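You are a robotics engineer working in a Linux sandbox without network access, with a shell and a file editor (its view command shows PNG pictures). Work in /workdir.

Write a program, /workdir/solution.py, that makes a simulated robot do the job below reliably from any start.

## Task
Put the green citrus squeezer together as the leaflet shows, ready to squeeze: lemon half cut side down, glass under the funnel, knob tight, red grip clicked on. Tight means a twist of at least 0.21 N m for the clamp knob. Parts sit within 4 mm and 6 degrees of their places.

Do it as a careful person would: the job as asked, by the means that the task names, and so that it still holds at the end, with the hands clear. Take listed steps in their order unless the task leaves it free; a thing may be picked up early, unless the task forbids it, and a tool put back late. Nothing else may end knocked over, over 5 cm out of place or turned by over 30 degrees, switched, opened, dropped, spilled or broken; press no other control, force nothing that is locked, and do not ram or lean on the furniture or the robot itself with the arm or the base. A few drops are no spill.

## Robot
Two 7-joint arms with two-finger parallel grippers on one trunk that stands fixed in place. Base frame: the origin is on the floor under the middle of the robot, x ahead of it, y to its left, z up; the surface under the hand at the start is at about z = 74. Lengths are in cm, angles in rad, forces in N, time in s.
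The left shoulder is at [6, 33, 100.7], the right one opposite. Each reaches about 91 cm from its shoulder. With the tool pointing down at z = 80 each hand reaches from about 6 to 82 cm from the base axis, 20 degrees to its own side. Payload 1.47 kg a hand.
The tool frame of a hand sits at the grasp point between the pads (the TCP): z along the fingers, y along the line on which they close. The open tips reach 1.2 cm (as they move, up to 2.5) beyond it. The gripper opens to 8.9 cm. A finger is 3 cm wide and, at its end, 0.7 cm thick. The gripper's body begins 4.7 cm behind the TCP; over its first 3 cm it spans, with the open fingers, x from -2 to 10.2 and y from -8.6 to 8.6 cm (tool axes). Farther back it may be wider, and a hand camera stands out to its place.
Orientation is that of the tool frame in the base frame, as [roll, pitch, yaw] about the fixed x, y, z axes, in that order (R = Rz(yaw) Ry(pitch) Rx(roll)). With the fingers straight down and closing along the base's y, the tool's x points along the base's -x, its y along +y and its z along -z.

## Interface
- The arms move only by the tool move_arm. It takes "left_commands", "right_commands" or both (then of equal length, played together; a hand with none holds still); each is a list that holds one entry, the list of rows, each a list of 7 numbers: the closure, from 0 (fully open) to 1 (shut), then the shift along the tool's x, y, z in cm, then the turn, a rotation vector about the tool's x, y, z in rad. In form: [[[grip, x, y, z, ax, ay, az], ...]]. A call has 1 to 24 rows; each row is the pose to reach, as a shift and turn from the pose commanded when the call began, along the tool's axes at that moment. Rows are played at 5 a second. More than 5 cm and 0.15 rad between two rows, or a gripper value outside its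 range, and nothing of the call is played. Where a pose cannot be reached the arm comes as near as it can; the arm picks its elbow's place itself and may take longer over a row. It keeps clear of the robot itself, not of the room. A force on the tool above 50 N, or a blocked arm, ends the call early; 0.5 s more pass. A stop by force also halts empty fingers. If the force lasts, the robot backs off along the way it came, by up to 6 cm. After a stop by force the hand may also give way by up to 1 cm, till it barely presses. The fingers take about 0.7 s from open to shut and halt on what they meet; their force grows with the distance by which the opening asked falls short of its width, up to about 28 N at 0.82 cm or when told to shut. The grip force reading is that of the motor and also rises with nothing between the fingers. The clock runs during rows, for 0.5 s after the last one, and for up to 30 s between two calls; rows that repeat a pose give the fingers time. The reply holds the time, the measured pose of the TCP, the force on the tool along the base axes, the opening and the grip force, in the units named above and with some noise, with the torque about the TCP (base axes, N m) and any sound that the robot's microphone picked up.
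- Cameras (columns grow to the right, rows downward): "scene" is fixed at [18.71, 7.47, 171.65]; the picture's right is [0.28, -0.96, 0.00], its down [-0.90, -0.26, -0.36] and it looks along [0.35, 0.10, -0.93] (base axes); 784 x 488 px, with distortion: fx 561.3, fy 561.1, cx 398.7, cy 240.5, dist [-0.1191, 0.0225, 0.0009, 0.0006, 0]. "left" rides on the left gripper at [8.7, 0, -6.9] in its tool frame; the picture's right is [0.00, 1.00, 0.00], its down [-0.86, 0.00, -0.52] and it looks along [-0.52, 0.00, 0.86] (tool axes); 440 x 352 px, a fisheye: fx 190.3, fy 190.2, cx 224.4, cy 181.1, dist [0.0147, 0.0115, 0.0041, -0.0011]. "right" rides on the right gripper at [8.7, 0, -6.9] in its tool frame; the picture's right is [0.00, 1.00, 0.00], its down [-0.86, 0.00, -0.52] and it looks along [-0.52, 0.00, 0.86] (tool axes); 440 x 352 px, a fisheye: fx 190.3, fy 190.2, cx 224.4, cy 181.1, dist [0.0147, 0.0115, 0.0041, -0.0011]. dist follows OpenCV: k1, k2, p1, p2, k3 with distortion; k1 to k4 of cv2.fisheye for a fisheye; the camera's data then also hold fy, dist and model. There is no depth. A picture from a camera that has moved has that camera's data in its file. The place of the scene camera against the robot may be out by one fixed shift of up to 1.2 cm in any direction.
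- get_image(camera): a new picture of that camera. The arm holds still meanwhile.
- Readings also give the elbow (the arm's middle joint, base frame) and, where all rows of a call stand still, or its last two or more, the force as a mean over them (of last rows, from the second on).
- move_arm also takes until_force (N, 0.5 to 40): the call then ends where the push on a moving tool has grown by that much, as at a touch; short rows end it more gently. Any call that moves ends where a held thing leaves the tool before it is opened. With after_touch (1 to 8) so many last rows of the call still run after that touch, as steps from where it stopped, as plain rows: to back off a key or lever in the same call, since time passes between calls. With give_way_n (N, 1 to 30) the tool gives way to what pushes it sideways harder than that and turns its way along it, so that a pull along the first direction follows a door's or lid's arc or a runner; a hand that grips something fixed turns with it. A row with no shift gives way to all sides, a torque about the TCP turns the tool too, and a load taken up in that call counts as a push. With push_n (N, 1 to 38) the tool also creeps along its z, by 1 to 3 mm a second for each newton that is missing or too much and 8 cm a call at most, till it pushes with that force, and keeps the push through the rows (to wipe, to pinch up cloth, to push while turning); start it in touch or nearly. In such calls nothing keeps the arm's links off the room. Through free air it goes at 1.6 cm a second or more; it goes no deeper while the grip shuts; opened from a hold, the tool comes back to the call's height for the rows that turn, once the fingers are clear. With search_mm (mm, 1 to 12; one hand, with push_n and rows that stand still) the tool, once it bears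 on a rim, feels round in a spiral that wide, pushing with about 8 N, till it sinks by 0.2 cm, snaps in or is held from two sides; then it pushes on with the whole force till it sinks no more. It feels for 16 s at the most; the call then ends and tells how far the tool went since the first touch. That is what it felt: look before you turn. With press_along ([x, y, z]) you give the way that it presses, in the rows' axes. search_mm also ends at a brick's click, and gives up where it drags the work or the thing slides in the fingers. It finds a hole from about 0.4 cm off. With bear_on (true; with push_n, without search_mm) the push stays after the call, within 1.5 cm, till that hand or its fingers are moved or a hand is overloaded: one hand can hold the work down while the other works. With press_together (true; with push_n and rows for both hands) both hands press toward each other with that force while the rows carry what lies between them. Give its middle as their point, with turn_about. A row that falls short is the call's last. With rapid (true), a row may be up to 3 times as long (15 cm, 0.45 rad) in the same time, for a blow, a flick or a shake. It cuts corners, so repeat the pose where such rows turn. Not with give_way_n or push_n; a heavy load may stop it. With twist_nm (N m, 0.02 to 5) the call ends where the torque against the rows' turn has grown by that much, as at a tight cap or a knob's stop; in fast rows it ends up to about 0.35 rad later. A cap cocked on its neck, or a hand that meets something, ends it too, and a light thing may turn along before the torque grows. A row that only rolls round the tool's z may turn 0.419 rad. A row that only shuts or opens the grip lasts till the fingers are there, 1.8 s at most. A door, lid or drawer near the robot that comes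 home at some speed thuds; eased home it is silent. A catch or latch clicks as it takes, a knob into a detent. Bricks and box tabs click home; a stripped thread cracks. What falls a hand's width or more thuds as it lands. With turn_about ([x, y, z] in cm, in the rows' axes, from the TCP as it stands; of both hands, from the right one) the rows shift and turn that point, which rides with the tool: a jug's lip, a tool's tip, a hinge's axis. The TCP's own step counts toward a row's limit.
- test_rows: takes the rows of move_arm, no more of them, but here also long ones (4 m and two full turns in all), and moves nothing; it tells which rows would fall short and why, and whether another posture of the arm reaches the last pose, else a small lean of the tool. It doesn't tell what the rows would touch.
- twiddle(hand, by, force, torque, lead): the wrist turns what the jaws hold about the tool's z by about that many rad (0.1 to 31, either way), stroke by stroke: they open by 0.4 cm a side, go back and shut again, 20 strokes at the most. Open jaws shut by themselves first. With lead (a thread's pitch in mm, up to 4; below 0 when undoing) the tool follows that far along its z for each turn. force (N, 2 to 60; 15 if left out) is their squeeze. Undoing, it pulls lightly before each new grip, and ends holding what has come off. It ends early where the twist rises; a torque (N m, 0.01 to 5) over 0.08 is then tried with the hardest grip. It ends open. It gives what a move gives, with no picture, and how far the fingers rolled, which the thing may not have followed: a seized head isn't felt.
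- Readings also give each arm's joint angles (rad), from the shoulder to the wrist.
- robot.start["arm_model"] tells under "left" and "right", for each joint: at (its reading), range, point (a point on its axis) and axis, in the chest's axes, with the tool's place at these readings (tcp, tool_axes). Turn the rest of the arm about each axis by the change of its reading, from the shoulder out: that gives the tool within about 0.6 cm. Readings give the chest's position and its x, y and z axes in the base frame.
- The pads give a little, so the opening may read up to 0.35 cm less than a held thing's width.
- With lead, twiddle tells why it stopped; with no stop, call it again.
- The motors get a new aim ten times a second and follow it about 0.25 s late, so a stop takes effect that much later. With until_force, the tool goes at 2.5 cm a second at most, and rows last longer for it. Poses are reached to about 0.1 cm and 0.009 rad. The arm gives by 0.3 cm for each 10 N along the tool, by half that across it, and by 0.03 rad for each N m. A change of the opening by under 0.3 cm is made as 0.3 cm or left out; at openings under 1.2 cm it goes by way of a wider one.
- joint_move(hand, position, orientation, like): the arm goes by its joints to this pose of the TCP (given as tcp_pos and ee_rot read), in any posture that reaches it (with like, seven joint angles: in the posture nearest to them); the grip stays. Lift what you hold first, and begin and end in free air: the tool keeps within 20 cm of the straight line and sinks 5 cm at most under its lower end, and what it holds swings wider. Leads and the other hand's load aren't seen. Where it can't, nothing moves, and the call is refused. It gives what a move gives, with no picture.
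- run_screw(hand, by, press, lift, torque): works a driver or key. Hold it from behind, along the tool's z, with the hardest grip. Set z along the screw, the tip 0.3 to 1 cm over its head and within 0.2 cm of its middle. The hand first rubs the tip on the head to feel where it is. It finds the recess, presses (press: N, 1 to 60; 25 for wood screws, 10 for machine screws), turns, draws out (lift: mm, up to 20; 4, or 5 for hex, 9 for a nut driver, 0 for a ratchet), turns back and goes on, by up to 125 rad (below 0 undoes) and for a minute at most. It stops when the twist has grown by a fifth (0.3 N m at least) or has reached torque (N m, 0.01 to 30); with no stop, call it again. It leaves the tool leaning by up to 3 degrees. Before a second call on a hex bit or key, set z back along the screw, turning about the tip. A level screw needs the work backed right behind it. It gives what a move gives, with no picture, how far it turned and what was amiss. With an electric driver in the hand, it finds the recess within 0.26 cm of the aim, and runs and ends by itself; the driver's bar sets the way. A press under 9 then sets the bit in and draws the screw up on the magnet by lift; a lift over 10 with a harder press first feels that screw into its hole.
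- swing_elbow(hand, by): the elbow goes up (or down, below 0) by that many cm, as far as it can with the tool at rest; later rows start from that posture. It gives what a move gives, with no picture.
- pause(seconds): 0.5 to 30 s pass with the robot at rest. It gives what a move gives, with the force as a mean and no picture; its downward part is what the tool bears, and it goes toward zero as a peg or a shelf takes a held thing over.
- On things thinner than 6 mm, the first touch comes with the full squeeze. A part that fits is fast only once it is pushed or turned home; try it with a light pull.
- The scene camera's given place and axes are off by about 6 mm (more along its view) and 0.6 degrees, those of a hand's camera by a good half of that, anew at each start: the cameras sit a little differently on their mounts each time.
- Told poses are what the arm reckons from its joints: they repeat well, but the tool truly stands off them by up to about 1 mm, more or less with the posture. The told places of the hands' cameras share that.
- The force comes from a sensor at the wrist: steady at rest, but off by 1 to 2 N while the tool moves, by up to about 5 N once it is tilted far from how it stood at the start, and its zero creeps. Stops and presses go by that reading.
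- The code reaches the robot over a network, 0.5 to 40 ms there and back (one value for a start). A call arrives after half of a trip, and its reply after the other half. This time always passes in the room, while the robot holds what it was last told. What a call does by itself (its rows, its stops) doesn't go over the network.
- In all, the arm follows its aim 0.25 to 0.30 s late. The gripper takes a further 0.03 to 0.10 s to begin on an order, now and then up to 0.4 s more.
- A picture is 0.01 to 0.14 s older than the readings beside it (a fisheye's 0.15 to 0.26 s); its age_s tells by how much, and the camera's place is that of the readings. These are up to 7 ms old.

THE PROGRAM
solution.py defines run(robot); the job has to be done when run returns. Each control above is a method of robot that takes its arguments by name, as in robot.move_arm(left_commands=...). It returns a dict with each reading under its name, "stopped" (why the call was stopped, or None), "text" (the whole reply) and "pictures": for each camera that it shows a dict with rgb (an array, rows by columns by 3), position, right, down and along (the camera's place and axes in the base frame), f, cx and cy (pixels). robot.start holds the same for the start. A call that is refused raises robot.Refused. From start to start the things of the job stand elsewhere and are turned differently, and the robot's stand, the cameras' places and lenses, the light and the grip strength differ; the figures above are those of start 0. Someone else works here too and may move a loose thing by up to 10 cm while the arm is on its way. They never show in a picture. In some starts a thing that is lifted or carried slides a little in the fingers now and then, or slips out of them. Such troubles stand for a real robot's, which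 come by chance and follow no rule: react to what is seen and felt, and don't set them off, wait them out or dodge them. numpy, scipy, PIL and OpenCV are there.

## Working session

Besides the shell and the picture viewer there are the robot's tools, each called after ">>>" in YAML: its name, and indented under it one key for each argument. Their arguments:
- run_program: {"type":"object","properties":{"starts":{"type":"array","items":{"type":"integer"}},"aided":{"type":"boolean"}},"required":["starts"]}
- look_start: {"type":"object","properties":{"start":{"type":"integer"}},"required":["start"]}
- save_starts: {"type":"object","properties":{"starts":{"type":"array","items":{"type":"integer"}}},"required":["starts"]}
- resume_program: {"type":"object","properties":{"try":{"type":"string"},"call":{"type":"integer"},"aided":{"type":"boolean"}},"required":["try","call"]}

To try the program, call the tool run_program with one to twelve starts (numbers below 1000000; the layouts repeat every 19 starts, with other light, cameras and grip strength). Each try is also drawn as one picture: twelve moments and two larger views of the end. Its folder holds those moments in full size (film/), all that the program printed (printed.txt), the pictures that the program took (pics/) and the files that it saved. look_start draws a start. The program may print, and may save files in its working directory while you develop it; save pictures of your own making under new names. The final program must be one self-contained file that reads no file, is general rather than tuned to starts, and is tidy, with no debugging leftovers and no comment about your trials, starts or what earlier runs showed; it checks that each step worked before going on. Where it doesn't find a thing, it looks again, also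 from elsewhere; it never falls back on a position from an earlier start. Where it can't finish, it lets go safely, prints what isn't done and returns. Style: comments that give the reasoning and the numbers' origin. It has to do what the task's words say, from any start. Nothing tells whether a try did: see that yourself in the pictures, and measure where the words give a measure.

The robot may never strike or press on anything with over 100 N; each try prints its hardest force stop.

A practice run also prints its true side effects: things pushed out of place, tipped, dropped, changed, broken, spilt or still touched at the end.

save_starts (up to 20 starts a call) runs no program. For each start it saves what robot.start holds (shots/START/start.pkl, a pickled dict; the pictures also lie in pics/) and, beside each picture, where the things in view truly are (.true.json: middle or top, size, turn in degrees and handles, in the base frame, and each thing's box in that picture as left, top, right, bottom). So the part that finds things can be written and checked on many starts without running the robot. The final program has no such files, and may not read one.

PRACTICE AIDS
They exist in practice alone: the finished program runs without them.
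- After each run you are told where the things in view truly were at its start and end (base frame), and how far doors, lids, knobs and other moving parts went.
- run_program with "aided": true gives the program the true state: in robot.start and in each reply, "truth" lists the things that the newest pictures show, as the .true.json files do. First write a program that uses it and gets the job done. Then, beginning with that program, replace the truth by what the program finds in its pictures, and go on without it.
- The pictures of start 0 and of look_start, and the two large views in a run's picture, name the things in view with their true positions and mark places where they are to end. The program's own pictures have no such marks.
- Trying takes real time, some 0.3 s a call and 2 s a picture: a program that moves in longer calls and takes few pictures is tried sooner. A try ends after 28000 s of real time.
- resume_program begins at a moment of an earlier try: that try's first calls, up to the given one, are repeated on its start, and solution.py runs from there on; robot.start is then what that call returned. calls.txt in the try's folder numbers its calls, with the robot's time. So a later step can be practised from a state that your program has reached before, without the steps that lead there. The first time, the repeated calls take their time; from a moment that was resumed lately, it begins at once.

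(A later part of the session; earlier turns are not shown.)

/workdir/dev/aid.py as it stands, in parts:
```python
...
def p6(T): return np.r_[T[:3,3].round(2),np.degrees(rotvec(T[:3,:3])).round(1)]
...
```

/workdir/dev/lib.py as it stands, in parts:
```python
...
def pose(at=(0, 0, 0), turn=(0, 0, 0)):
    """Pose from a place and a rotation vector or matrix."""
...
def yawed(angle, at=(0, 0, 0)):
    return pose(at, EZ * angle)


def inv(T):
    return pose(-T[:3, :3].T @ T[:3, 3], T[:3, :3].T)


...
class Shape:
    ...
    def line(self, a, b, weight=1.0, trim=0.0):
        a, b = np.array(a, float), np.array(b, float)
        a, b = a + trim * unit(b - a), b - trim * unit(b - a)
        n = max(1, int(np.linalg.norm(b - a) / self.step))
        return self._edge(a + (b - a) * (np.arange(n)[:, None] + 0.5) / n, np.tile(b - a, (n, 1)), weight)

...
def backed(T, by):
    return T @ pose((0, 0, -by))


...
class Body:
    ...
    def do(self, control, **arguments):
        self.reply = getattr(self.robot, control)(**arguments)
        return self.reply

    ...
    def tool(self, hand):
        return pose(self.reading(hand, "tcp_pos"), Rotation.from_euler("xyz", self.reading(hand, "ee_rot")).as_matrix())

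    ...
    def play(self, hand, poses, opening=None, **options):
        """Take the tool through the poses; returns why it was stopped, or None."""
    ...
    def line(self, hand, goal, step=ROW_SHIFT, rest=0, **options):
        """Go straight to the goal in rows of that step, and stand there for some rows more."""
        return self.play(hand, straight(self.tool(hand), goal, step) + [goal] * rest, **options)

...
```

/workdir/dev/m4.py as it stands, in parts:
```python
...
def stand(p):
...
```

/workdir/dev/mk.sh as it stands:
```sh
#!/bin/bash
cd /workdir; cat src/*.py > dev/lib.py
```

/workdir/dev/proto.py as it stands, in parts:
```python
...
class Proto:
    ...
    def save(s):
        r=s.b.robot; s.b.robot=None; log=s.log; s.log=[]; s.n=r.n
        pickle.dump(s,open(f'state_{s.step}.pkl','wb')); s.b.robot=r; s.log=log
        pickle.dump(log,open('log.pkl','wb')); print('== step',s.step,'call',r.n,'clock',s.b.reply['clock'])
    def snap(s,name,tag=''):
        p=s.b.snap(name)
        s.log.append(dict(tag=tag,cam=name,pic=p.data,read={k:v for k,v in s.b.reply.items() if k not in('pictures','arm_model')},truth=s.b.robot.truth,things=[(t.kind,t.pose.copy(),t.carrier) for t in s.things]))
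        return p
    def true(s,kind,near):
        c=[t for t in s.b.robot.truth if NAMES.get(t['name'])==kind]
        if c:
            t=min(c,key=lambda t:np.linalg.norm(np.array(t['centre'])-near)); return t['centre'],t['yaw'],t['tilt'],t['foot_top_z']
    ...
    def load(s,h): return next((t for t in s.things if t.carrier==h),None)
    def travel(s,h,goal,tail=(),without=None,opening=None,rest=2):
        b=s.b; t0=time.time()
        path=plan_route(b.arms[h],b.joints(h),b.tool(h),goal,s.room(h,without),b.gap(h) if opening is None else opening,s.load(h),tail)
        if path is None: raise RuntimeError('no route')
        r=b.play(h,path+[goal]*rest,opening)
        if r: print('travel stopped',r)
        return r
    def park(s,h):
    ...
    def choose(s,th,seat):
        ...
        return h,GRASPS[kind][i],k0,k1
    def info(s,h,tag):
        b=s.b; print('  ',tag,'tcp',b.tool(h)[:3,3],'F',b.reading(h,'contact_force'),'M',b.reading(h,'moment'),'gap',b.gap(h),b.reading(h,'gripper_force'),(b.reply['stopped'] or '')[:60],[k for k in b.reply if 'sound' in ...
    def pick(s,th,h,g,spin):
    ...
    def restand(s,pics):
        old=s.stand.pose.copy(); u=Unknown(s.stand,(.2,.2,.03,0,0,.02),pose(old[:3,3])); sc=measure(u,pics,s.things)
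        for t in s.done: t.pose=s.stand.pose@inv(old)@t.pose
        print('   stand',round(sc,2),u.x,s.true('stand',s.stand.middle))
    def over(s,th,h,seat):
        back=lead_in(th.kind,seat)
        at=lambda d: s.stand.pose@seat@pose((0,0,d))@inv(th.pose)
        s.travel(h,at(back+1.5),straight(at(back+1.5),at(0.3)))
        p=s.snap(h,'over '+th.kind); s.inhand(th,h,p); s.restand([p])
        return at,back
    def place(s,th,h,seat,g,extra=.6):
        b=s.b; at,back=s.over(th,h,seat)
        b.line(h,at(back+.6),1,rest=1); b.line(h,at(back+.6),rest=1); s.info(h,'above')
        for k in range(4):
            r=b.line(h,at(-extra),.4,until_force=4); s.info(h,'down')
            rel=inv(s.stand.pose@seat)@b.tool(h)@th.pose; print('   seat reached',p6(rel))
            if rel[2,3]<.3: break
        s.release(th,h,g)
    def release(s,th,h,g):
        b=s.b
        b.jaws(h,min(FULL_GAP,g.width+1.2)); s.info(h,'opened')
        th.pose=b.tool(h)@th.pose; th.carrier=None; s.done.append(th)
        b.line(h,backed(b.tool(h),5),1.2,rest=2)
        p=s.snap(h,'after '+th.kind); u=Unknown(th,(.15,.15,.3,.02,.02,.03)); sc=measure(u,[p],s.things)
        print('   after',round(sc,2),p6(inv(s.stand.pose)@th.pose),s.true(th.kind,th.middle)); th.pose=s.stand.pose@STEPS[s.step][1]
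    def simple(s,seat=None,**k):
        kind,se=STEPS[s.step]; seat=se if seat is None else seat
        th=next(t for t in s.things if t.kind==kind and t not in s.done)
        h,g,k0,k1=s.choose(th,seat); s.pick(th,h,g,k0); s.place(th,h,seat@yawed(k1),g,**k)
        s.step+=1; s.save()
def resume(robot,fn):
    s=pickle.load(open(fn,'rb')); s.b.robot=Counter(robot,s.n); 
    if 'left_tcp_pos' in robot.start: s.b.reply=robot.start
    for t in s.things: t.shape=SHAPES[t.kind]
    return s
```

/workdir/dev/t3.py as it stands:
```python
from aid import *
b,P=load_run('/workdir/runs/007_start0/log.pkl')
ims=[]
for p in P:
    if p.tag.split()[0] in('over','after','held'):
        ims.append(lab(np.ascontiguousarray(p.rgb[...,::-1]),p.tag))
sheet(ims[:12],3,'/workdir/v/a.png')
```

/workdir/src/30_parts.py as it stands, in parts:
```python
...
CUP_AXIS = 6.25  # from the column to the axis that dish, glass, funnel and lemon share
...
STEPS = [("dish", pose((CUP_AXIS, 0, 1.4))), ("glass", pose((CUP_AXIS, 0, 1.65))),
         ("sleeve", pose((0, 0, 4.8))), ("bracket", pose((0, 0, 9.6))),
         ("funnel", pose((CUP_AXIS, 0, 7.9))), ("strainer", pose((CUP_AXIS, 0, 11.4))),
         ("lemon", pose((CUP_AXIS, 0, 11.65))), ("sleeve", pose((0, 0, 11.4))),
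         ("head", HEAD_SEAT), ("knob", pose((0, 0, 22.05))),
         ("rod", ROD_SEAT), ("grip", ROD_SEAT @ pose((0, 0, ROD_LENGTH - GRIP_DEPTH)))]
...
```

```bash
cd /workdir; cat runs/008_start0/printed.txt | cut -c1-200 | head -90; cd dev; sed -i 's/007_start0/008_start0/; s/ims\[:12\],3/ims[3:18],3/' t3.py; python t3.py
```

```text
bracket choice 0.7 left 3 0 0
   hover 0.63 [-0.052 -0.03   0.008  0.    -0.    -0.001] ([52.4, 47.2, 74.9], 87.0, 0, [74.0, 75.8])
   closed tcp [49.06 47.32 77.04] F [0.5 0.8 0.3] M [-0.13  0.01  0.08] gap 2.71 27.6  [] 
   centred -0.02 [-0.02 -0.    0.    0.1   0.2  -0.  ]
   inhand 0.59 [ 0.011  0.001  0.017 -0.    -0.    -0.003] ([52.4, 47.1, 74.9], 88.0, 0, [74.0, 75.8])
   lifted tcp [49.06 47.38 81.04] F [ 0.5  1.  -1.2] M [-0.11  0.11  0.09] gap 2.71 28.4  [] 
   inhand 0.55 [ 0.033 -0.001 -0.02   0.001 -0.    -0.004] ([52.4, 47.2, 78.9], 88.0, 0, [78.0, 79.8])
   inhand 0.6 [ 0.035 -0.002  0.004  0.001  0.002 -0.   ] ([57.8, 10.0, 100.2], -87.0, 0, [99.3, 101.1])
   stand 0.74 [ 0.023 -0.102  0.016  0.     0.    -0.003] ([57.6, 10.0, 85.8], -87.0, 0, [74.0, 97.7])
   above tcp [ 61.23  10.19 101.56] F [ 0.3 -0.4 -0.9] M [0.04 0.01 0.04] gap 2.71 28.2  [] 
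   down tcp [61.27 10.19 91.36] F [ 0.3 -0.5 -1.2] M [ 0.06 -0.01  0.03] gap 2.71 28.3 stopped in row 4 (left hand): the force on the tool changed  [] 
   seat reached [ 0.   -0.02  4.53 -0.   -0.2   0.1 ]
   down tcp [61.3  10.17 86.63] F [ 1.1 -0.3  0.3] M [0.11 0.04 0.08] gap 2.71 27.8 stopped in row 13 (left hand): the force on the tool changed [] 
   seat reached [-0.04  0.   -0.2   0.   -0.   -0.1 ]
   opened tcp [61.27 10.13 86.62] F [ 0.5 -0.5  0.2] M [0.05 0.08 0.05] gap 3.96 0.1  [] 
   after 0.68 [-0.03  0.04  9.41  0.1   1.4  -0.3 ] ([57.9, 9.9, 84.4], -87.0, 2, [83.3, 85.5])
== step 4 call 78 clock 125.9
funnel choice 1.04 left 3 4.71 3.67
   hover 0.59 [ 0.027  0.01  -0.024 -0.    -0.     0.   ] ([57.9, 34.1, 76.2], -44.0, 0, [74.0, 78.4])
   closed tcp [58.11 34.06 79.61] F [0.3 0.4 0.2] M [-0.07  0.04  0.01] gap 7.03 28.0  [] 
   centred 0.02 [-0.05  0.    0.    0.1  -0.1  -0.  ]
   inhand 0.63 [-0.064 -0.001  0.097  0.006  0.005 -0.001] ([57.9, 34.1, 76.2], -44.0, 0, [74.0, 78.4])
   lifted tcp [58.14 34.01 83.59] F [ 0.5  0.2 -0.5] M [-0.04  0.07  0.02] gap 7.03 28.0  [] 
   inhand 0.61 [-0.064  0.002  0.088  0.006  0.007 -0.001] ([58.0, 34.1, 80.2], -44.0, 0, [78.0, 82.4])
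   inhand 0.63 [-0.072  0.003  0.099  0.003  0.002 -0.   ] ([56.0, 9.9, 89.1], -147.0, 0, [86.9, 91.3])
   stand 0.68 [-0.076 -0.044  0.02  -0.    -0.     0.004] ([57.6, 10.0, 85.8], -87.0, 0, [74.0, 97.7])
   above tcp [55.79  9.75 91.69] F [ 0.4  0.2 -0.4] M [-0.04  0.06  0.01] gap 7.03 27.9  [] 
   down tcp [55.92  9.7  87.67] F [0.  0.6 0.9] M [-0.06  0.06  0.  ] gap 7.03 28.1 stopped in row 12 (left hand): the force on the tool changed [] 
   seat reached [ 0.01 -0.1  -0.08 -0.3  -0.1  -0.2 ]
   opened tcp [55.92  9.7  87.66] F [0.4 0.1 0.4] M [-0.02  0.07  0.01] gap 8.23 0.0  [] 
   after 0.65 [   5.93    0.      7.64   -3.2     0.3  -150.1 ] ([56.1, 9.8, 84.2], -147.0, 2, [81.9, 86.6])
== step 5 call 97 clock 154.1
strainer choice 1.9 right 3 3.14 3.14
   hover 0.65 [ 0.016 -0.012 -0.003  0.    -0.     0.   ] ([36.4, -17.1, 74.8], 117.0, 0, [74.0, 75.7])
   closed tcp [ 36.61 -17.09  76.99] F [0.1 0.5 0.1] M [-0.11  0.01  0.04] gap 6.24 27.7  [] 
   centred -0.04 [ 0.01  0.    0.02  0.   -0.1  -0.  ]
   inhand 0.65 [ 0.005  0.015 -0.062  0.001  0.006 -0.   ] ([36.5, -17.1, 74.9], 117.0, 0, [74.0, 75.7])
   lifted tcp [ 36.59 -17.03  80.94] F [ 0.1  0.7 -0.7] M [-0.11  0.04  0.02] gap 6.24 27.5  [] 
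   inhand 0.66 [ 0.019  0.019 -0.084  0.003  0.007 -0.   ] ([36.4, -17.1, 78.8], 117.0, 0, [77.9, 79.6])
   inhand 0.64 [-0.013  0.009 -0.041  0.     0.005 -0.   ] ([56.0, 9.9, 88.9], -87.0, 0, [88.1, 89.8])
   stand 0.69 [-0.139 -0.028 -0.001  0.    -0.    -0.003] ([57.6, 10.0, 85.8], -87.0, 0, [74.0, 97.7])
   above tcp [55.68  9.88 89.98] F [ 0.   0.3 -0.5] M [-0.04 -0.01 -0.01] gap 6.24 27.8  [] 
   down tcp [55.74  9.93 88.69] F [-0.5  0.   0.7] M [ 0.01 -0.03  0.  ] gap 6.24 28.4 stopped in row 5 (right hand): the force on the tool changed [] 
   seat reached [-0.    0.1   0.07  0.2   0.1   0.1 ]
   opened tcp [55.74  9.92 88.67] F [ 0.2  0.4 -0.3] M [-0.05  0.02 -0.01] gap 7.44 0.1  [] 
   after 0.69 [   6.25   -0.03   11.49   -2.2    -0.3  -179.9 ] ([55.9, 10.0, 86.6], -87.0, 2, [85.6, 87.5])
== step 6 call 117 clock 183.6
lemon choice 1.61 left 3 3.14 0.0
   hover 0.65 [ 0.037  0.182  0.011 -0.     0.     0.   ] ([45.3, -11.2, 75.7], 104.0, 0, [74.0, 77.3])
   closed tcp [ 45.5  -11.03  77.08] F [0.4 0.4 0. ] M [-0.06  0.06  0.02] gap 4.27 27.3  [] 
   centred -0.01 [-0.02  0.    0.03 -0.4  -0.1  -0.  ]
   inhand 0.65 [ 0.069 -0.014 -0.026  0.001 -0.054  0.   ] ([45.2, -11.1, 75.7], 104.0, 0, [74.0, 77.3])
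   lifted tcp [ 45.45 -11.04  81.03] F [ 0.5  0.4 -0.3] M [-0.06  0.08  0.02] gap 4.27 27.5  [] 
   inhand 0.71 [ 0.019 -0.001  0.002 -0.002 -0.063  0.   ] ([45.2, -11.1, 79.6], 104.0, 0, [78.0, 81.3])
   inhand 0.5 [-0.053 -0.003 -0.047  0.    -0.006 -0.   ] ([55.9, 9.9, 91.5], 93.0, 0, [89.9, 93.2])
   stand 0.65 [ 0.389  0.118  0.026  0.    -0.    -0.001] ([57.6, 10.0, 85.8], -87.0, 0, [74.0, 97.7])
   above tcp [56.57 10.03 92.13] F [ 0.5  0.9 -0.2] M [-0.14  0.07  0.02] gap 4.27 26.8  [] 
   down tcp [56.51  9.93 90.03] F [0.6 0.5 2.2] M [-0.15  0.06  0.01] gap 4.27 27.1  [] 
   seat reached [-0.    0.04  0.04 -0.3   0.3   0.  ]
   opened tcp [56.47  9.95 89.85] F [0.4 0.7 0.5] M [-0.11  0.06  0.02] gap 6.05 0.1  [] 
   after 0.72 [ 6.25 -0.05 12.37 -0.3  -0.1   0.  ] ([56.2, 9.9, 87.7], 92.0, 2, [85.9, 89.4])
== step 7 call 138 clock 218.0
sleeve choice 0.2 left 0 1.05 3.14
   hover 0.84 [-0.108 -0.086 -0.056 -0.     0.    -0.   ] ([49.8, 21.1, 76.4], -106.0, 0, [74.0, 78.8])
   closed tcp [50.45 21.74 78.79] F [ 0.5  1.  -0.6] M [-0.15  0.11  0.04] gap 2.88 27.8  [] 
   centred -0.03 [ 0.06 -0.    0.   -0.1  -0.2   0.2 ]
   inhand 0.95 [-0.021 -0.016 -0.037 -0.003  0.021  0.004] ([49.8, 21.1, 76.4], -106.0, 0, [74.0, 78.8])
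   lifted tcp [50.41 21.73 82.76] F [ 0.6  1.  -0.6] M [-0.14  0.1   0.03] gap 2.88 28.0  [] 
   inhand 0.93 [-0.043 -0.023 -0.014 -0.005  0.022  0.006] ([49.8, 21.1, 80.4], -106.0, 0, [78.0, 82.8])
   inhand 0.94 [-0.021 -0.008 -0.046 -0.002  0.02   0.002] ([62.3, 10.2, 101.8], 33.0, 1, [99.4, 104.3])
   stand 0.58 [-0.144 -0.056  0.003 -0.     0.     0.007] ([57.6, 10.0, 85.8], -87.0, 0, [74.0, 97.7])
   above tcp [ 61.41  10.17 103.35] F [ 0.4 -0.3  0.2] M [0.04 0.1  0.03] gap 2.88 27.9  [] 
   down tcp [61.47 10.16 90.23] F [-0.3  0.   3.8] M [0.07 0.   0.05] gap 2.88 28.5  [] 
   seat reached [ 0.08 -0.02 -0.25 -0.1  -0.2   0.  ]
   opened tcp [61.39 10.13 89.92] F [ 0.5 -0.4  0.2] M [0.04 0.09 0.05] gap 4.08 0.1  [] 
   after 0.66 [ -0.02   0.04  11.13   1.    -0.6  179.9 ] ([62.2, 10.1, 87.9], 33.0, 2, [85.4, 90.3])
== step 8 call 159 clock 254.0
head choice 0.32 left 3 0 0
   hover 0.6 [ 0.083  0.157  0.039  0.     0.    -0.009] ([53.2, -2.5, 78.1], -95.0, 0, [74.0, 82.2])
   closed tcp [57.15 -2.3  79.52] F [ 0.2  0.4 -0.1] M [-0.03  0.16  0.  ] gap 2.71 28.4  [] 
   centred -0.04 [ 0.02  0.    0.   -0.5  -0.2   0.1 ]
   inhand 0.67 [ 0.151 -0.054 -0.14  -0.011 -0.008 -0.014] ([53.2, -2.5, 78.1], -96.0, 0, [74.0, 82.2])
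   lifted tcp [57.2  -2.29 83.46] F [ 0.3  0.2 -3. ] M [-0.03 -0.08  0.01] gap 2.71 27.8  [] 
   inhand 0.65 [ 0.091  0.046 -0.098  0.008 -0.013 -0.005] ([53.2, -2.5, 82.1], -96.0, 0, [77.9, 86.2])
   inhand 0.58 [ 0.032  0.061 -0.032  0.009 -0.003 -0.018] ([58.6, 9.4, 103.5], -87.0, 0, [99.4, 107.6])
   stand 0.75 [ 0.229  0.084  0.007  0.     0.    -0.014] ([57.6, 10.0, 85.8], -87.0, 0, [74.0, 97.7])
   above tcp [ 62.59  10.31 104.07] F [ 0.1  0.4 -2.8] M [-0.04 -0.11  0.01] gap 2.71 27.6  [] 
   down tcp [ 62.55  10.22 101.44] F [-0.4  0.2 -2.6] M [-0.02 -0.05  0.01] gap 2.71 28.7 stopped in row 9 (left hand): the force on the tool changed  [] 
   seat reached [ 0.08  0.06  5.51 -0.1  -0.2   0.  ]
   down tcp [ 62.54  10.21 101.44] F [-0.6  0.2 -2.2] M [-0.04 -0.01  0.01] gap 2.71 27.1 stopped in row 2 (left hand): the force on the tool changed  [] 
```

View /workdir/v/a.png

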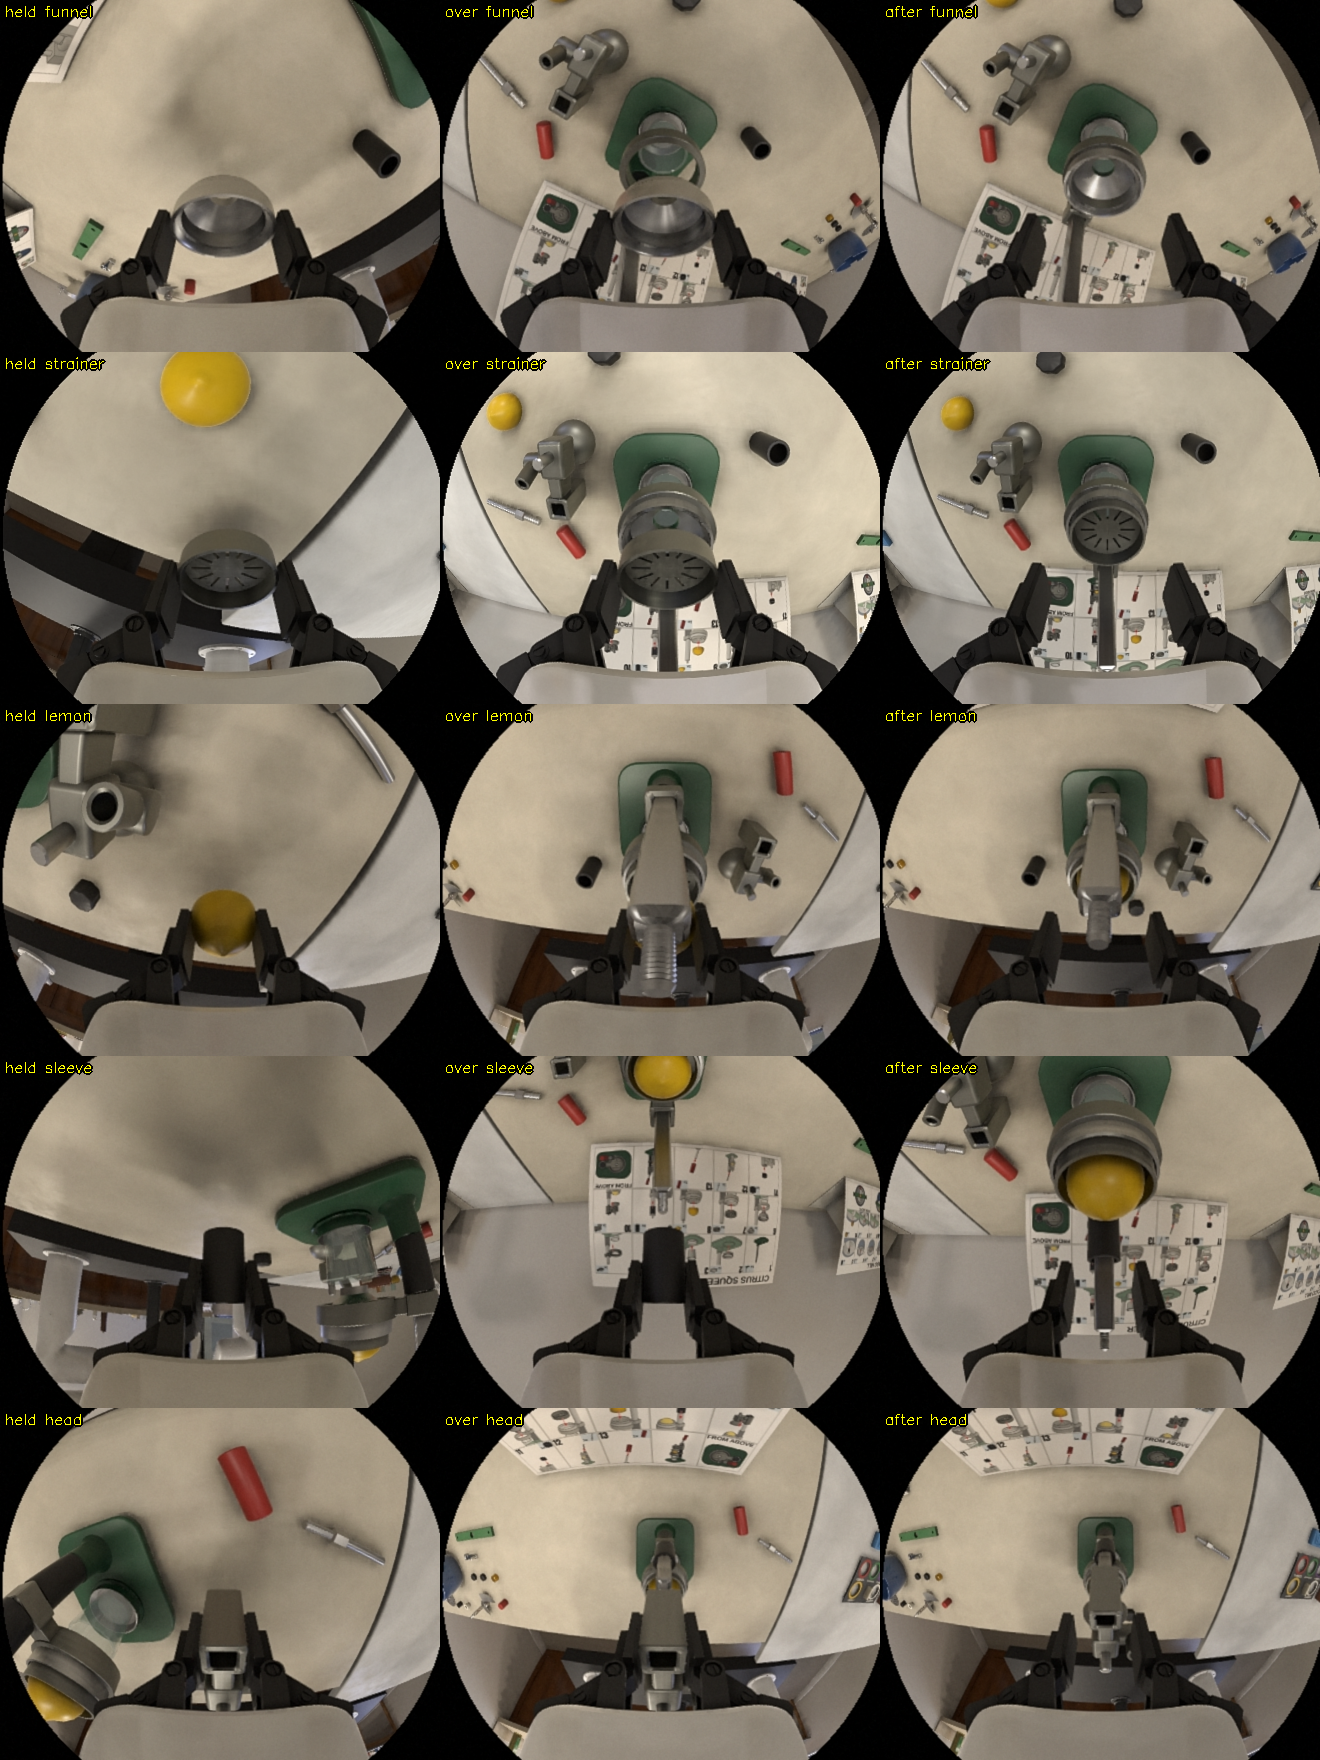

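```bash
cd /workdir/dev; python - <<'E'
p='/workdir/src/30_parts.py'
s=open(p).read()
s=s.replace("7.9))), (\"strainer\", pose((CUP_AXIS, 0, 11.4)))","8.05))), (\"strainer\", pose((CUP_AXIS, 0, 11.7)))").replace("11.65","12.0")
open(p,'w').write(s)
p='proto.py'
s=open(p).read()
s=s.replace("""        for t in s.done: t.pose=s.stand.pose@inv(old)@t.pose
""","""        s.stand.pose=old
""")
open(p,'w').write(s)
E
./mk.sh
cat > ../solution.py <<'E'
import sys; sys.path.insert(0,'/workdir/dev')
from proto import *
def run(robot):
    s=resume(robot,'/workdir/runs/008_start0/state_8.pkl'); b=s.b
    old=s.stand.pose; s.stand.pose=pickle.load(open('/workdir/dev/cal0.pkl','rb'))[1][0][1]; s.stand.pose[2,3]=74
    for t,(k,se) in zip(s.done,STEPS): t.pose=s.stand.pose@se
    print(p6(s.stand.pose))
    try:
        s.simple()
        kind,seat=STEPS[9]; th=next(t for t in s.things if t.kind==kind)
        h,g,k0,k1=s.choose(th,seat); s.pick(th,h,g,k0); seat=seat@yawed(k1)
        at,back=s.over(th,h,seat)
        b.line(h,at(back+.6),1,rest=1); b.line(h,at(back+.6),rest=1); s.info(h,'above')
        r=b.line(h,at(0),.2,until_force=4); s.info(h,'down')
        print('   seat reached',p6(inv(s.stand.pose@seat)@b.tool(h)@th.pose))
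        s.snap(h,'touch knob'); print(s.true('knob',s.stand.middle))
        s.step=95; s.h=h; s.save()
        for k in range(2):
            r=b.do('twiddle',hand=h,by=6.28,force=15,torque=0.3,lead=1.25); print(r['text'][-500:]); s.info(h,'tw')
            s.snap(h,'tw knob'); print(s.true('knob',s.stand.middle))
    finally:
        pickle.dump(s.log,open('log.pkl','wb'))
E
```

```text
(no output)
```

>>> resume_program:
  try: "008_start0"
  call: 159
  aided: true

```text
start 0: the program crashed; ended at 294 s after 32 calls; force stops 3, the hardest at 89 N; side effects: none; picture: runs/009_start0/film.png
truly, at the start (base frame, cm): squeezer stand middle [57.6, 10.0, 85.8], turned -87.0 degrees; drip dish middle [40.8, 22.4, 74.7], turned 119.0 degrees; juice glass middle [38.8, 44.5, 76.8], turned 64.0 degrees; spacer sleeve middle [66.4, 32.8, 76.4], turned 38.0 degrees; spacer sleeve middle [49.8, 21.1, 76.4], turned -106.0 degrees; funnel bracket middle [52.4, 47.2, 74.9], turned 87.0 degrees; juice funnel middle [57.9, 34.1, 76.2], turned -44.0 degrees; round strainer middle [36.4, -17.1, 74.8], turned 117.0 degrees; small lemon half middle [45.3, -11.2, 75.7], turned 104.0 degrees; squeezer head middle [53.2, -2.5, 78.1], turned -95.0 degrees; lever rod middle [60.6, -15.5, 74.7], turned 69.0 degrees; clamp knob middle [40.6, 2.9, 75.0], turned 63.0 degrees; lever grip middle [66.3, -5.0, 75.2], turned 137.0 degrees
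truly, at the end (base frame, cm): squeezer stand middle [54.2, 8.2, 85.8], turned -119.0 degrees; drip dish middle [52.8, 9.0, 76.1], turned 150.0 degrees; juice glass middle [52.7, 8.8, 78.5], turned 39.0 degrees; spacer sleeve middle [58.4, 6.0, 81.2], turned -150.0 degrees; funnel bracket middle [54.5, 8.1, 84.4], turned -119.0 degrees; juice funnel middle [53.0, 9.0, 84.2], turned 176.0 degrees; round strainer middle [53.0, 9.1, 86.6], turned -133.0 degrees; small lemon half middle [53.1, 9.5, 87.7], turned 47.0 degrees; squeezer head middle [53.6, 7.2, 98.5], turned -118.0 degrees; lever rod middle [60.6, -15.5, 74.7], turned 69.0 degrees; clamp knob middle [40.6, 2.9, 75.0], turned 63.0 degrees; lever grip middle [66.3, -5.0, 75.2], turned 137.0 degrees; cup deck middle [55.7, -60.8, 75.7], turned -90.0 degrees; citrus squeezer leaflet middle [85.2, 17.1, 87.3], turned -90.0 degrees
0.05  5.63 -0.3  -0.2   0.1 ]
   down tcp [ 62.44  10.14 101.3 ] F [ 0.5  1.  -2.5] M [ 0.   -0.07  0.01] gap 2.71 27.8 stopped in row 2 (left hand): the force on the tool changed  [] 
   seat reached [-0.07 -0.02  5.65 -0.2  -0.1  -0.  ]
   down tcp [ 62.44  10.15 101.29] F [ 0.2  1.7 -2.1] M [-0.01 -0.03  0.01] gap 2.71 27.9 stopped in row 2 (left hand): the force on the tool changed  [] 
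   seat reached [-0.07 -0.04  5.64 -0.3  -0.1  -0.  ]
   down tcp [ 62.44  10.15 101.29] F [-0.1  1.5 -1.8] M [ 0.01 -0.07  0.02] gap 2.71 28.0 stopped in row 3 (left hand): the force on the tool changed  [] 
   seat reached [-0.07 -0.04  5.64 -0.3  -0.1  -0.  ]
   opened tcp [ 62.4   10.04 101.33] F [0.3 0.4 0.1] M [-0.05  0.05  0.  ] gap 3.89 0.1  [] 
   after 0.38 [ 0.21  0.18 21.88 -0.2   2.    0.2 ] ([57.7, 9.2, 98.7], -87.0, 13, [93.4, 104.0])
== step 9 call 181 clock 282.9
knob choice 0.4 left 0 4.71 0.0
travel stopped stopped in row 11 (left hand): the force on the tool passed its limit at 89 N (the readings are from after the stop); the commanded pose is now the measured one
   hover 0.32 [-0.041 -0.238  0.001  0.     0.    -0.002] ([40.6, 2.9, 75.0], 63.0, 0, [74.0, 76.0])
descent stopped in row 2 (left hand): the force on the tool changed by as much as was asked; the commanded pose now lies on the row's line, as far along as the tool got
   closed tcp [47.84  2.22 95.62] F [0.1 0.3 0. ] M [-0.04  0.    0.  ] gap 0.0 22.0  [] 
   centred -10.11 [ -2.6   -0.    17.23  10.2    0.1  -13.8 ]
   inhand 0.04 [-0.094  0.009 -0.062 -0.021 -0.138 -0.006] ([40.6, 2.9, 75.0], 63.0, 0, [74.0, 76.0])
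   lifted tcp [47.82  2.19 99.7 ] F [0.1 0.3 0.1] M [-0.04  0.02  0.  ] gap 0.0 22.7  [] 
   inhand 0.18 [ 0.     0.007 -0.001 -0.018 -0.002 -0.002] ([40.6, 2.9, 75.0], 63.0, 0, [74.0, 76.0])
Traceback (most recent call last):
  File "solution.py", line 12, in run
    at,back=s.over(th,h,seat)
            ~~~~~~^^^^^^^^^^^
  File "/workdir/dev/proto.py", line 87, in over
    s.travel(h,at(back+1.5),straight(at(back+1.5),at(0.3)))
    ~~~~~~~~^^^^^^^^^^^^^^^^^^^^^^^^^^^^^^^^^^^^^^^^^^^^^^^
  File "/workdir/dev/proto.py", line 41, in travel
    if path is None: raise RuntimeError('no route')
                     ^^^^^^^^^^^^^^^^^^^^^^^^^^^^^^
RuntimeError: no route
```

```bash
cd /workdir; cat runs/009_start0/printed.txt | cut -c1-260
```

```text
[  62.32   10.13   74.      0.     -0.   -177.6 ]
head choice 0.3 left 3 0 0
   hover 0.61 [ 0.051  0.131  0.038  0.     0.    -0.008] ([53.2, -2.5, 78.1], -95.0, 0, [74.0, 82.2])
   closed tcp [57.19 -2.26 79.49] F [-0.4  0.4  0.5] M [0.01 0.02 0.01] gap 2.71 27.8  [] 
   centred 0.03 [-0.05  0.   -0.03  0.4   0.2  -0.2 ]
   inhand 0.67 [ 0.135 -0.037 -0.067 -0.01  -0.007 -0.013] ([53.2, -2.5, 78.1], -96.0, 0, [74.0, 82.2])
   lifted tcp [57.1  -2.25 83.48] F [ 0.2  0.4 -2.9] M [-0.06 -0.09  0.  ] gap 2.71 27.8  [] 
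   inhand 0.65 [ 0.059 -0.045 -0.013 -0.009 -0.007  0.013] ([53.1, -2.5, 82.1], -96.0, 0, [78.0, 86.2])
   inhand 0.55 [ 0.056  0.072  0.001  0.012 -0.002 -0.02 ] ([58.5, 9.3, 103.3], -88.0, 0, [99.2, 107.4])
   stand 0.7 [ 0.24   0.167  0.013  0.     0.    -0.006] ([57.6, 10.0, 85.8], -87.0, 0, [74.0, 97.7])
   above tcp [ 62.37  10.05 103.78] F [ 0.4  0.6 -3. ] M [-0.08 -0.07  0.01] gap 2.71 28.0  [] 
   down tcp [ 62.45  10.16 101.28] F [-0.1  1.  -2.3] M [ 0.   -0.08  0.01] gap 2.71 27.4 stopped in row 9 (left hand): the force on the tool changed  [] 
   seat reached [-0.07 -0.05  5.63 -0.3  -0.2   0.1 ]
   down tcp [ 62.44  10.14 101.3 ] F [ 0.5  1.  -2.5] M [ 0.   -0.07  0.01] gap 2.71 27.8 stopped in row 2 (left hand): the force on the tool changed  [] 
   seat reached [-0.07 -0.02  5.65 -0.2  -0.1  -0.  ]
   down tcp [ 62.44  10.15 101.29] F [ 0.2  1.7 -2.1] M [-0.01 -0.03  0.01] gap 2.71 27.9 stopped in row 2 (left hand): the force on the tool changed  [] 
   seat reached [-0.07 -0.04  5.64 -0.3  -0.1  -0.  ]
   down tcp [ 62.44  10.15 101.29] F [-0.1  1.5 -1.8] M [ 0.01 -0.07  0.02] gap 2.71 28.0 stopped in row 3 (left hand): the force on the tool changed  [] 
   seat reached [-0.07 -0.04  5.64 -0.3  -0.1  -0.  ]
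   opened tcp [ 62.4   10.04 101.33] F [0.3 0.4 0.1] M [-0.05  0.05  0.  ] gap 3.89 0.1  [] 
   after 0.38 [ 0.21  0.18 21.88 -0.2   2.    0.2 ] ([57.7, 9.2, 98.7], -87.0, 13, [93.4, 104.0])
== step 9 call 181 clock 282.9
knob choice 0.4 left 0 4.71 0.0
travel stopped stopped in row 11 (left hand): the force on the tool passed its limit at 89 N (the readings are from after the stop); the commanded pose is now the measured one
   hover 0.32 [-0.041 -0.238  0.001  0.     0.    -0.002] ([40.6, 2.9, 75.0], 63.0, 0, [74.0, 76.0])
descent stopped in row 2 (left hand): the force on the tool changed by as much as was asked; the commanded pose now lies on the row's line, as far along as the tool got
   closed tcp [47.84  2.22 95.62] F [0.1 0.3 0. ] M [-0.04  0.    0.  ] gap 0.0 22.0  [] 
   centred -10.11 [ -2.6   -0.    17.23  10.2    0.1  -13.8 ]
   inhand 0.04 [-0.094  0.009 -0.062 -0.021 -0.138 -0.006] ([40.6, 2.9, 75.0], 63.0, 0, [74.0, 76.0])
   lifted tcp [47.82  2.19 99.7 ] F [0.1 0.3 0.1] M [-0.04  0.02  0.  ] gap 0.0 22.7  [] 
   inhand 0.18 [ 0.     0.007 -0.001 -0.018 -0.002 -0.002] ([40.6, 2.9, 75.0], 63.0, 0, [74.0, 76.0])
Traceback (most recent call last):
  File "solution.py", line 12, in run
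    at,back=s.over(th,h,seat)
            ~~~~~~^^^^^^^^^^^
  File "/workdir/dev/proto.py", line 87, in over
    s.travel(h,at(back+1.5),straight(at(back+1.5),at(0.3)))
    ~~~~~~~~^^^^^^^^^^^^^^^^^^^^^^^^^^^^^^^^^^^^^^^^^^^^^^^
  File "/workdir/dev/proto.py", line 41, in travel
    if path is None: raise RuntimeError('no route')
                     ^^^^^^^^^^^^^^^^^^^^^^^^^^^^^^
RuntimeError: no route
```

```bash
cd /workdir/dev; python - <<'E'
p='proto.py'
s=open(p).read()
s=s.replace("""            if rel[2,3]<.3: break
""","""            if rel[2,3]<.3: break
            if k>=0:
                ax=(inv(b.tool(h))@s.stand.pose@seat)[:3,2]
                b.play(h,[b.tool(h)],push_n=6,search_mm=4,press_along=[float(-v) for v in ax]); print(b.reply['text'][:400]); s.info(h,'searched')
                rel=inv(s.stand.pose@seat)@b.tool(h)@th.pose; print('   after search',p6(rel))
                th.pose=inv(b.tool(h))@s.stand.pose@seat@pose((0,0,rel[2,3]),rel[:3,:3])
        else: raise RuntimeError('not seated')
""")
s=s.replace("        if r: print('travel stopped',r)\n","        if r: raise RuntimeError(r)\n")
open(p,'w').write(s)
E
```

```text
(no output)
```

>>> resume_program:
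  try: "008_start0"
  call: 159
  aided: true

```text
start 0: the program ran to its end; ended at 373 s after 41 calls; force stops 0; side effects: none; picture: runs/010_start0/film.png
truly, at the start (base frame, cm): squeezer stand middle [57.6, 10.0, 85.8], turned -87.0 degrees; drip dish middle [40.8, 22.4, 74.7], turned 119.0 degrees; juice glass middle [38.8, 44.5, 76.8], turned 64.0 degrees; spacer sleeve middle [66.4, 32.8, 76.4], turned 38.0 degrees; spacer sleeve middle [49.8, 21.1, 76.4], turned -106.0 degrees; funnel bracket middle [52.4, 47.2, 74.9], turned 87.0 degrees; juice funnel middle [57.9, 34.1, 76.2], turned -44.0 degrees; round strainer middle [36.4, -17.1, 74.8], turned 117.0 degrees; small lemon half middle [45.3, -11.2, 75.7], turned 104.0 degrees; squeezer head middle [53.2, -2.5, 78.1], turned -95.0 degrees; lever rod middle [60.6, -15.5, 74.7], turned 69.0 degrees; clamp knob middle [40.6, 2.9, 75.0], turned 63.0 degrees; lever grip middle [66.3, -5.0, 75.2], turned 137.0 degrees
truly, at the end (base frame, cm): squeezer stand middle [57.7, 9.9, 85.8], turned -87.0 degrees; drip dish middle [56.1, 9.7, 76.1], turned -179.0 degrees; juice glass middle [56.2, 9.8, 78.5], turned 77.0 degrees; spacer sleeve middle [62.4, 10.2, 81.2], turned -118.0 degrees; funnel bracket middle [58.0, 9.9, 84.4], turned -87.0 degrees; juice funnel middle [56.1, 9.8, 84.2], turned -147.0 degrees; round strainer middle [56.1, 9.8, 86.6], turned -87.0 degrees; small lemon half middle [56.3, 9.8, 87.7], turned 92.0 degrees; squeezer head middle [58.5, 9.4, 94.3], turned -87.0 degrees; lever rod middle [60.6, -15.5, 74.7], turned 69.0 degrees; clamp knob middle [62.3, 10.2, 97.7], turned -15.0 degrees; lever grip middle [66.3, -5.0, 75.2], turned 137.0 degrees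; citrus squeezer leaflet middle [85.2, 17.1, 87.3], turned -90.0 degrees; cup deck middle [55.7, -60.8, 75.7], turned -90.0 degrees
.7 ] ([58.5, 9.4, 94.3], -87.0, 1, [90.2, 98.5])
== step 9 call 180 clock 304.1
knob choice 0.4 left 0 4.71 0.0
   hover 0.65 [ 0.035  0.074 -0.019  0.    -0.     0.009] ([40.6, 2.9, 75.0], 63.0, 0, [74.0, 76.0])
   closed tcp [40.68  2.85 76.83] F [0.3 0.7 0.2] M [-0.11  0.03  0.01] gap 3.17 27.7  [] 
   centred -0.04 [ 0.06 -0.    0.02  0.2  -0.4  -0.1 ]
   inhand 0.6 [-0.098  0.007  0.069 -0.     0.022 -0.001] ([40.7, 2.9, 75.0], 63.0, 0, [74.0, 76.0])
   lifted tcp [40.69  2.89 80.83] F [0.2 0.5 0.2] M [-0.07  0.02  0.01] gap 3.17 27.6  [] 
   inhand 0.6 [-0.126  0.004  0.087 -0.001  0.025 -0.002] ([40.7, 2.9, 79.0], 63.0, 0, [78.0, 80.0])
   inhand 0.37 [-0.142  0.007 -0.075 -0.001  0.114 -0.001] ([62.3, 10.3, 100.2], -18.0, 0, [99.2, 101.2])
   stand 0.66 [ 0.304  0.228  0.014 -0.     0.     0.016] ([57.6, 9.9, 85.8], -87.0, 0, [74.0, 97.7])
   above tcp [ 62.26  10.17 101.16] F [ 0.2  0.5 -0.3] M [-0.07  0.03  0.01] gap 3.17 27.6  [] 
   down tcp [62.27 10.24 99.76] F [0.  1.9 0.5] M [-0.14  0.02 -0.02] gap 3.17 27.9 stopped in row 9 (left hand): the force on the tool changed  [] 
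   seat reached [-0.01 -0.12  0.77 -0.1  -0.2   0.1 ]
([62.3, 10.2, 97.9], -18.0, 0, [96.9, 98.9])
== step 95 call 196 clock 326.1
ow: [24.8, 30.4, 123.61]
right_tcp_pos: [36.06, -49.93, 108.05]
right_ee_rot: [3.14, 0.0, 2.644]
right_contact_force: [-0.1, 0.0, -0.1]
right_mean force: [-0.13, -0.08, -0.32]
right_moment: [-0.01, -0.01, 0.02]
right_finger_gap: 7.44
right_gripper_force: 0.1
right_joint angles: [0.489, -0.66, -0.705, 2.126, -0.408, 1.55, -2.738]
right_elbow: [-5.51, -43.01, 126.3]
chest position: [-0.02, 0.01, 100.7]
chest axes: [[1.0, 0.0, 0.0], [0.0, 1.0, 0.0], [0.0, 0.0, 1.0]]
fingers rolled: 6.283
strokes: 3
   tw tcp [62.45 10.26 99.6 ] F [0.2 0.3 0.4] M [-0.05  0.03  0.  ] gap 4.73 0.1  [] 
([62.3, 10.2, 97.8], -16.0, 0, [96.8, 98.8])
t_elbow: [24.82, 30.31, 123.7]
right_tcp_pos: [36.06, -49.93, 108.05]
right_ee_rot: [3.14, 0.0, 2.644]
right_contact_force: [0.3, -0.2, 0.2]
right_mean force: [0.2, -0.19, 0.24]
right_moment: [0.02, 0.04, 0.01]
right_finger_gap: 7.44
right_gripper_force: 0.0
right_joint angles: [0.489, -0.66, -0.705, 2.126, -0.408, 1.55, -2.738]
right_elbow: [-5.51, -43.01, 126.3]
chest position: [-0.02, 0.01, 100.7]
chest axes: [[1.0, 0.0, 0.0], [0.0, 1.0, 0.0], [0.0, 0.0, 1.0]]
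fingers rolled: 6.283
strokes: 3
   tw tcp [62.39 10.24 99.5 ] F [0.1 0.6 0.3] M [-0.09  0.01  0.01] gap 4.73 0.1  [] 
([62.3, 10.2, 97.7], -15.0, 0, [96.7, 98.7])
```

```bash
cd /workdir; cat runs/010_start0/printed.txt | cut -c1-420
```

```text
[  62.32   10.13   74.      0.     -0.   -177.6 ]
head choice 0.3 left 3 0 0
   hover 0.63 [ 0.047  0.135  0.048  0.     0.    -0.007] ([53.2, -2.5, 78.1], -95.0, 0, [74.0, 82.2])
   closed tcp [57.13 -2.3  79.47] F [-0.2  1.   0. ] M [-0.08 -0.1   0.01] gap 2.71 26.9  [] 
   centred -0.03 [ 0.    0.   -0.06  0.2  -0.    0.3 ]
   inhand 0.66 [ 0.161  0.061 -0.079  0.009 -0.01  -0.007] ([53.2, -2.6, 78.1], -95.0, 0, [74.0, 82.2])
   lifted tcp [57.17 -2.27 83.5 ] F [ 0.5  0.5 -2.9] M [-0.07 -0.06  0.  ] gap 2.71 27.8  [] 
   inhand 0.66 [ 0.094 -0.053 -0.026 -0.008 -0.01   0.013] ([53.2, -2.6, 82.1], -95.0, 0, [78.0, 86.2])
   inhand 0.56 [ 0.062 -0.054  0.009 -0.011 -0.006 -0.011] ([58.5, 9.3, 103.2], -88.0, 0, [99.1, 107.3])
   stand 0.71 [ 0.177  0.137  0.012  0.     0.    -0.007] ([57.6, 10.0, 85.8], -87.0, 0, [74.0, 97.7])
   above tcp [ 62.28  10.14 103.75] F [ 0.1  0.6 -2.9] M [-0.07 -0.11  0.01] gap 2.71 27.7  [] 
   down tcp [ 62.31  10.23 101.15] F [-0.7  2.4 -3.7] M [ 0.05 -0.01  0.02] gap 2.71 27.5 stopped in row 9 (left hand): the force on the tool changed  [] 
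   seat reached [-0.01 -0.09  5.53  0.1   0.1   0.4 ]
clock: 300.5
left_tcp_pos: [62.33, 10.26, 95.72]
left_ee_rot: [3.135, -0.01, 0.044]
left_contact_force: [5.6, 1.3, 0.8]
left_mean force: [-0.33, 1.56, 1.42]
left_moment: [-0.01, 0.22, 0.12]
left_finger_gap: 2.71
left_gripper_force: 27.3
left_joint angles: [0.325, 0.473, 0.077, 1.438, -0.035, 1.22, 0.449]
left_elbow: [22.91, 26.89, 124.38]
right_tcp_pos: [36.07, -49.92, 108.05]
right_ee_rot: [3.14,
   searched tcp [62.33 10.26 95.72] F [5.6 1.3 0.8] M [-0.01  0.22  0.12] gap 2.71 27.3  [] 
   after search [-0.07 -0.11  0.1   0.2   0.6  -0.2 ]
   down tcp [62.32 10.27 95.76] F [ 0.3  0.1 -0.5] M [ 0.   -0.11  0.01] gap 2.71 27.7 stopped in row 1 (left hand): the force on the tool changed  [] 
   seat reached [ 0.01 -0.02  0.14  0.1   0.6  -0.1 ]
   opened tcp [62.32 10.27 95.76] F [0.4 0.4 0.1] M [-0.06  0.05  0.01] gap 3.89 0.2  [] 
   after 0.59 [-0.15 -0.1  16.37 -0.2   0.7   0.7 ] ([58.5, 9.4, 94.3], -87.0, 1, [90.2, 98.5])
== step 9 call 180 clock 304.1
knob choice 0.4 left 0 4.71 0.0
   hover 0.65 [ 0.035  0.074 -0.019  0.    -0.     0.009] ([40.6, 2.9, 75.0], 63.0, 0, [74.0, 76.0])
   closed tcp [40.68  2.85 76.83] F [0.3 0.7 0.2] M [-0.11  0.03  0.01] gap 3.17 27.7  [] 
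   centred -0.04 [ 0.06 -0.    0.02  0.2  -0.4  -0.1 ]
   inhand 0.6 [-0.098  0.007  0.069 -0.     0.022 -0.001] ([40.7, 2.9, 75.0], 63.0, 0, [74.0, 76.0])
   lifted tcp [40.69  2.89 80.83] F [0.2 0.5 0.2] M [-0.07  0.02  0.01] gap 3.17 27.6  [] 
   inhand 0.6 [-0.126  0.004  0.087 -0.001  0.025 -0.002] ([40.7, 2.9, 79.0], 63.0, 0, [78.0, 80.0])
   inhand 0.37 [-0.142  0.007 -0.075 -0.001  0.114 -0.001] ([62.3, 10.3, 100.2], -18.0, 0, [99.2, 101.2])
   stand 0.66 [ 0.304  0.228  0.014 -0.     0.     0.016] ([57.6, 9.9, 85.8], -87.0, 0, [74.0, 97.7])
   above tcp [ 62.26  10.17 101.16] F [ 0.2  0.5 -0.3] M [-0.07  0.03  0.01] gap 3.17 27.6  [] 
   down tcp [62.27 10.24 99.76] F [0.  1.9 0.5] M [-0.14  0.02 -0.02] gap 3.17 27.9 stopped in row 9 (left hand): the force on the tool changed  [] 
   seat reached [-0.01 -0.12  0.77 -0.1  -0.2   0.1 ]
([62.3, 10.2, 97.9], -18.0, 0, [96.9, 98.9])
== step 95 call 196 clock 326.1
ow: [24.8, 30.4, 123.61]
right_tcp_pos: [36.06, -49.93, 108.05]
right_ee_rot: [3.14, 0.0, 2.644]
right_contact_force: [-0.1, 0.0, -0.1]
right_mean force: [-0.13, -0.08, -0.32]
right_moment: [-0.01, -0.01, 0.02]
right_finger_gap: 7.44
right_gripper_force: 0.1
right_joint angles: [0.489, -0.66, -0.705, 2.126, -0.408, 1.55, -2.738]
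right_elbow: [-5.51, -43.01, 126.3]
chest position: [-0.02, 0.01, 100.7]
chest axes: [[1.0, 0.0, 0.0], [0.0, 1.0, 0.0], [0.0, 0.0, 1.0]]
fingers rolled: 6.283
strokes: 3
   tw tcp [62.45 10.26 99.6 ] F [0.2 0.3 0.4] M [-0.05  0.03  0.  ] gap 4.73 0.1  [] 
([62.3, 10.2, 97.8], -16.0, 0, [96.8, 98.8])
t_elbow: [24.82, 30.31, 123.7]
right_tcp_pos: [36.06, -49.93, 108.05]
right_ee_rot: [3.14, 0.0, 2.644]
right_contact_force: [0.3, -0.2, 0.2]
right_mean force: [0.2, -0.19, 0.24]
right_moment: [0.02, 0.04, 0.01]
right_finger_gap: 7.44
right_gripper_force: 0.0
right_joint angles: [0.489, -0.66, -0.705, 2.126, -0.408, 1.55, -2.738]
right_elbow: [-5.51, -43.01, 126.3]
chest position: [-0.02, 0.01, 100.7]
chest axes: [[1.0, 0.0, 0.0], [0.0, 1.0, 0.0], [0.0, 0.0, 1.0]]
fingers rolled: 6.283
strokes: 3
   tw tcp [62.39 10.24 99.5 ] F [0.1 0.6 0.3] M [-0.09  0.01  0.01] gap 4.73 0.1  [] 
([62.3, 10.2, 97.7], -15.0, 0, [96.7, 98.7])
```

```bash
cd /workdir/dev; python - <<'E'
p='proto.py'
s=open(p).read()
s=s.replace("print(b.reply['text'][:400]);","s.extra();")
s=s.replace("    def info(s,h,tag):","""    def extra(s):
        r=s.b.reply; print('   >>',r['clock'],{k:v for k,v in r.items() if not k.startswith(('left_','right_','chest')) and k not in('text','pictures','truth','clock','arm_model')})
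    def info(s,h,tag):""")
open(p,'w').write(s)
E
cat > ../solution.py <<'E'
import sys; sys.path.insert(0,'/workdir/dev')
from proto import *
def run(robot):
    s=resume(robot,'/workdir/runs/010_start0/state_95.pkl'); b=s.b; h=s.h
    try:
        th=s.load(h)
        for k in range(3):
            r=b.do('twiddle',hand=h,by=31,force=15,torque=0.3,lead=1.25); s.extra(); s.info(h,'tw')
            s.snap(h,'tw knob'); print(s.true('knob',s.stand.middle),s.true('stand',s.stand.middle),s.true('head',s.stand.middle))
            if r['stopped'] or r['fingers rolled']<30: break
        th.carrier=None; th.pose=s.stand.pose@STEPS[9][1]; s.done.append(th); b.closure[h]=1-b.gap(h)/FULL_GAP
        b.line(h,backed(b.tool(h),6),1.2,rest=2); s.snap(h,'after knob')
        s.step=10; s.save()
        kind,seat=STEPS[10]; th=next(t for t in s.things if t.kind==kind)
        h,g,k0,k1=s.choose(th,seat); s.pick(th,h,g,k0); seat=seat@yawed(k1)
        at,back=s.over(th,h,seat)
        b.line(h,at(back+.6),1,rest=1); b.line(h,at(back+.6),rest=1); s.info(h,'above'); s.snap(h,'over rod')
        s.step=105; s.h=h; s.seat=seat; s.g=g; s.save()
        r=b.line(h,at(-.3),.2,until_force=4); s.info(h,'down'); s.extra()
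        print('   seat reached',p6(inv(s.stand.pose@seat)@b.tool(h)@th.pose)); s.snap(h,'touch rod'); print(s.true('rod',s.stand.middle))
    finally:
        pickle.dump(s.log,open('log.pkl','wb'))
E
```

```text
(no output)
```

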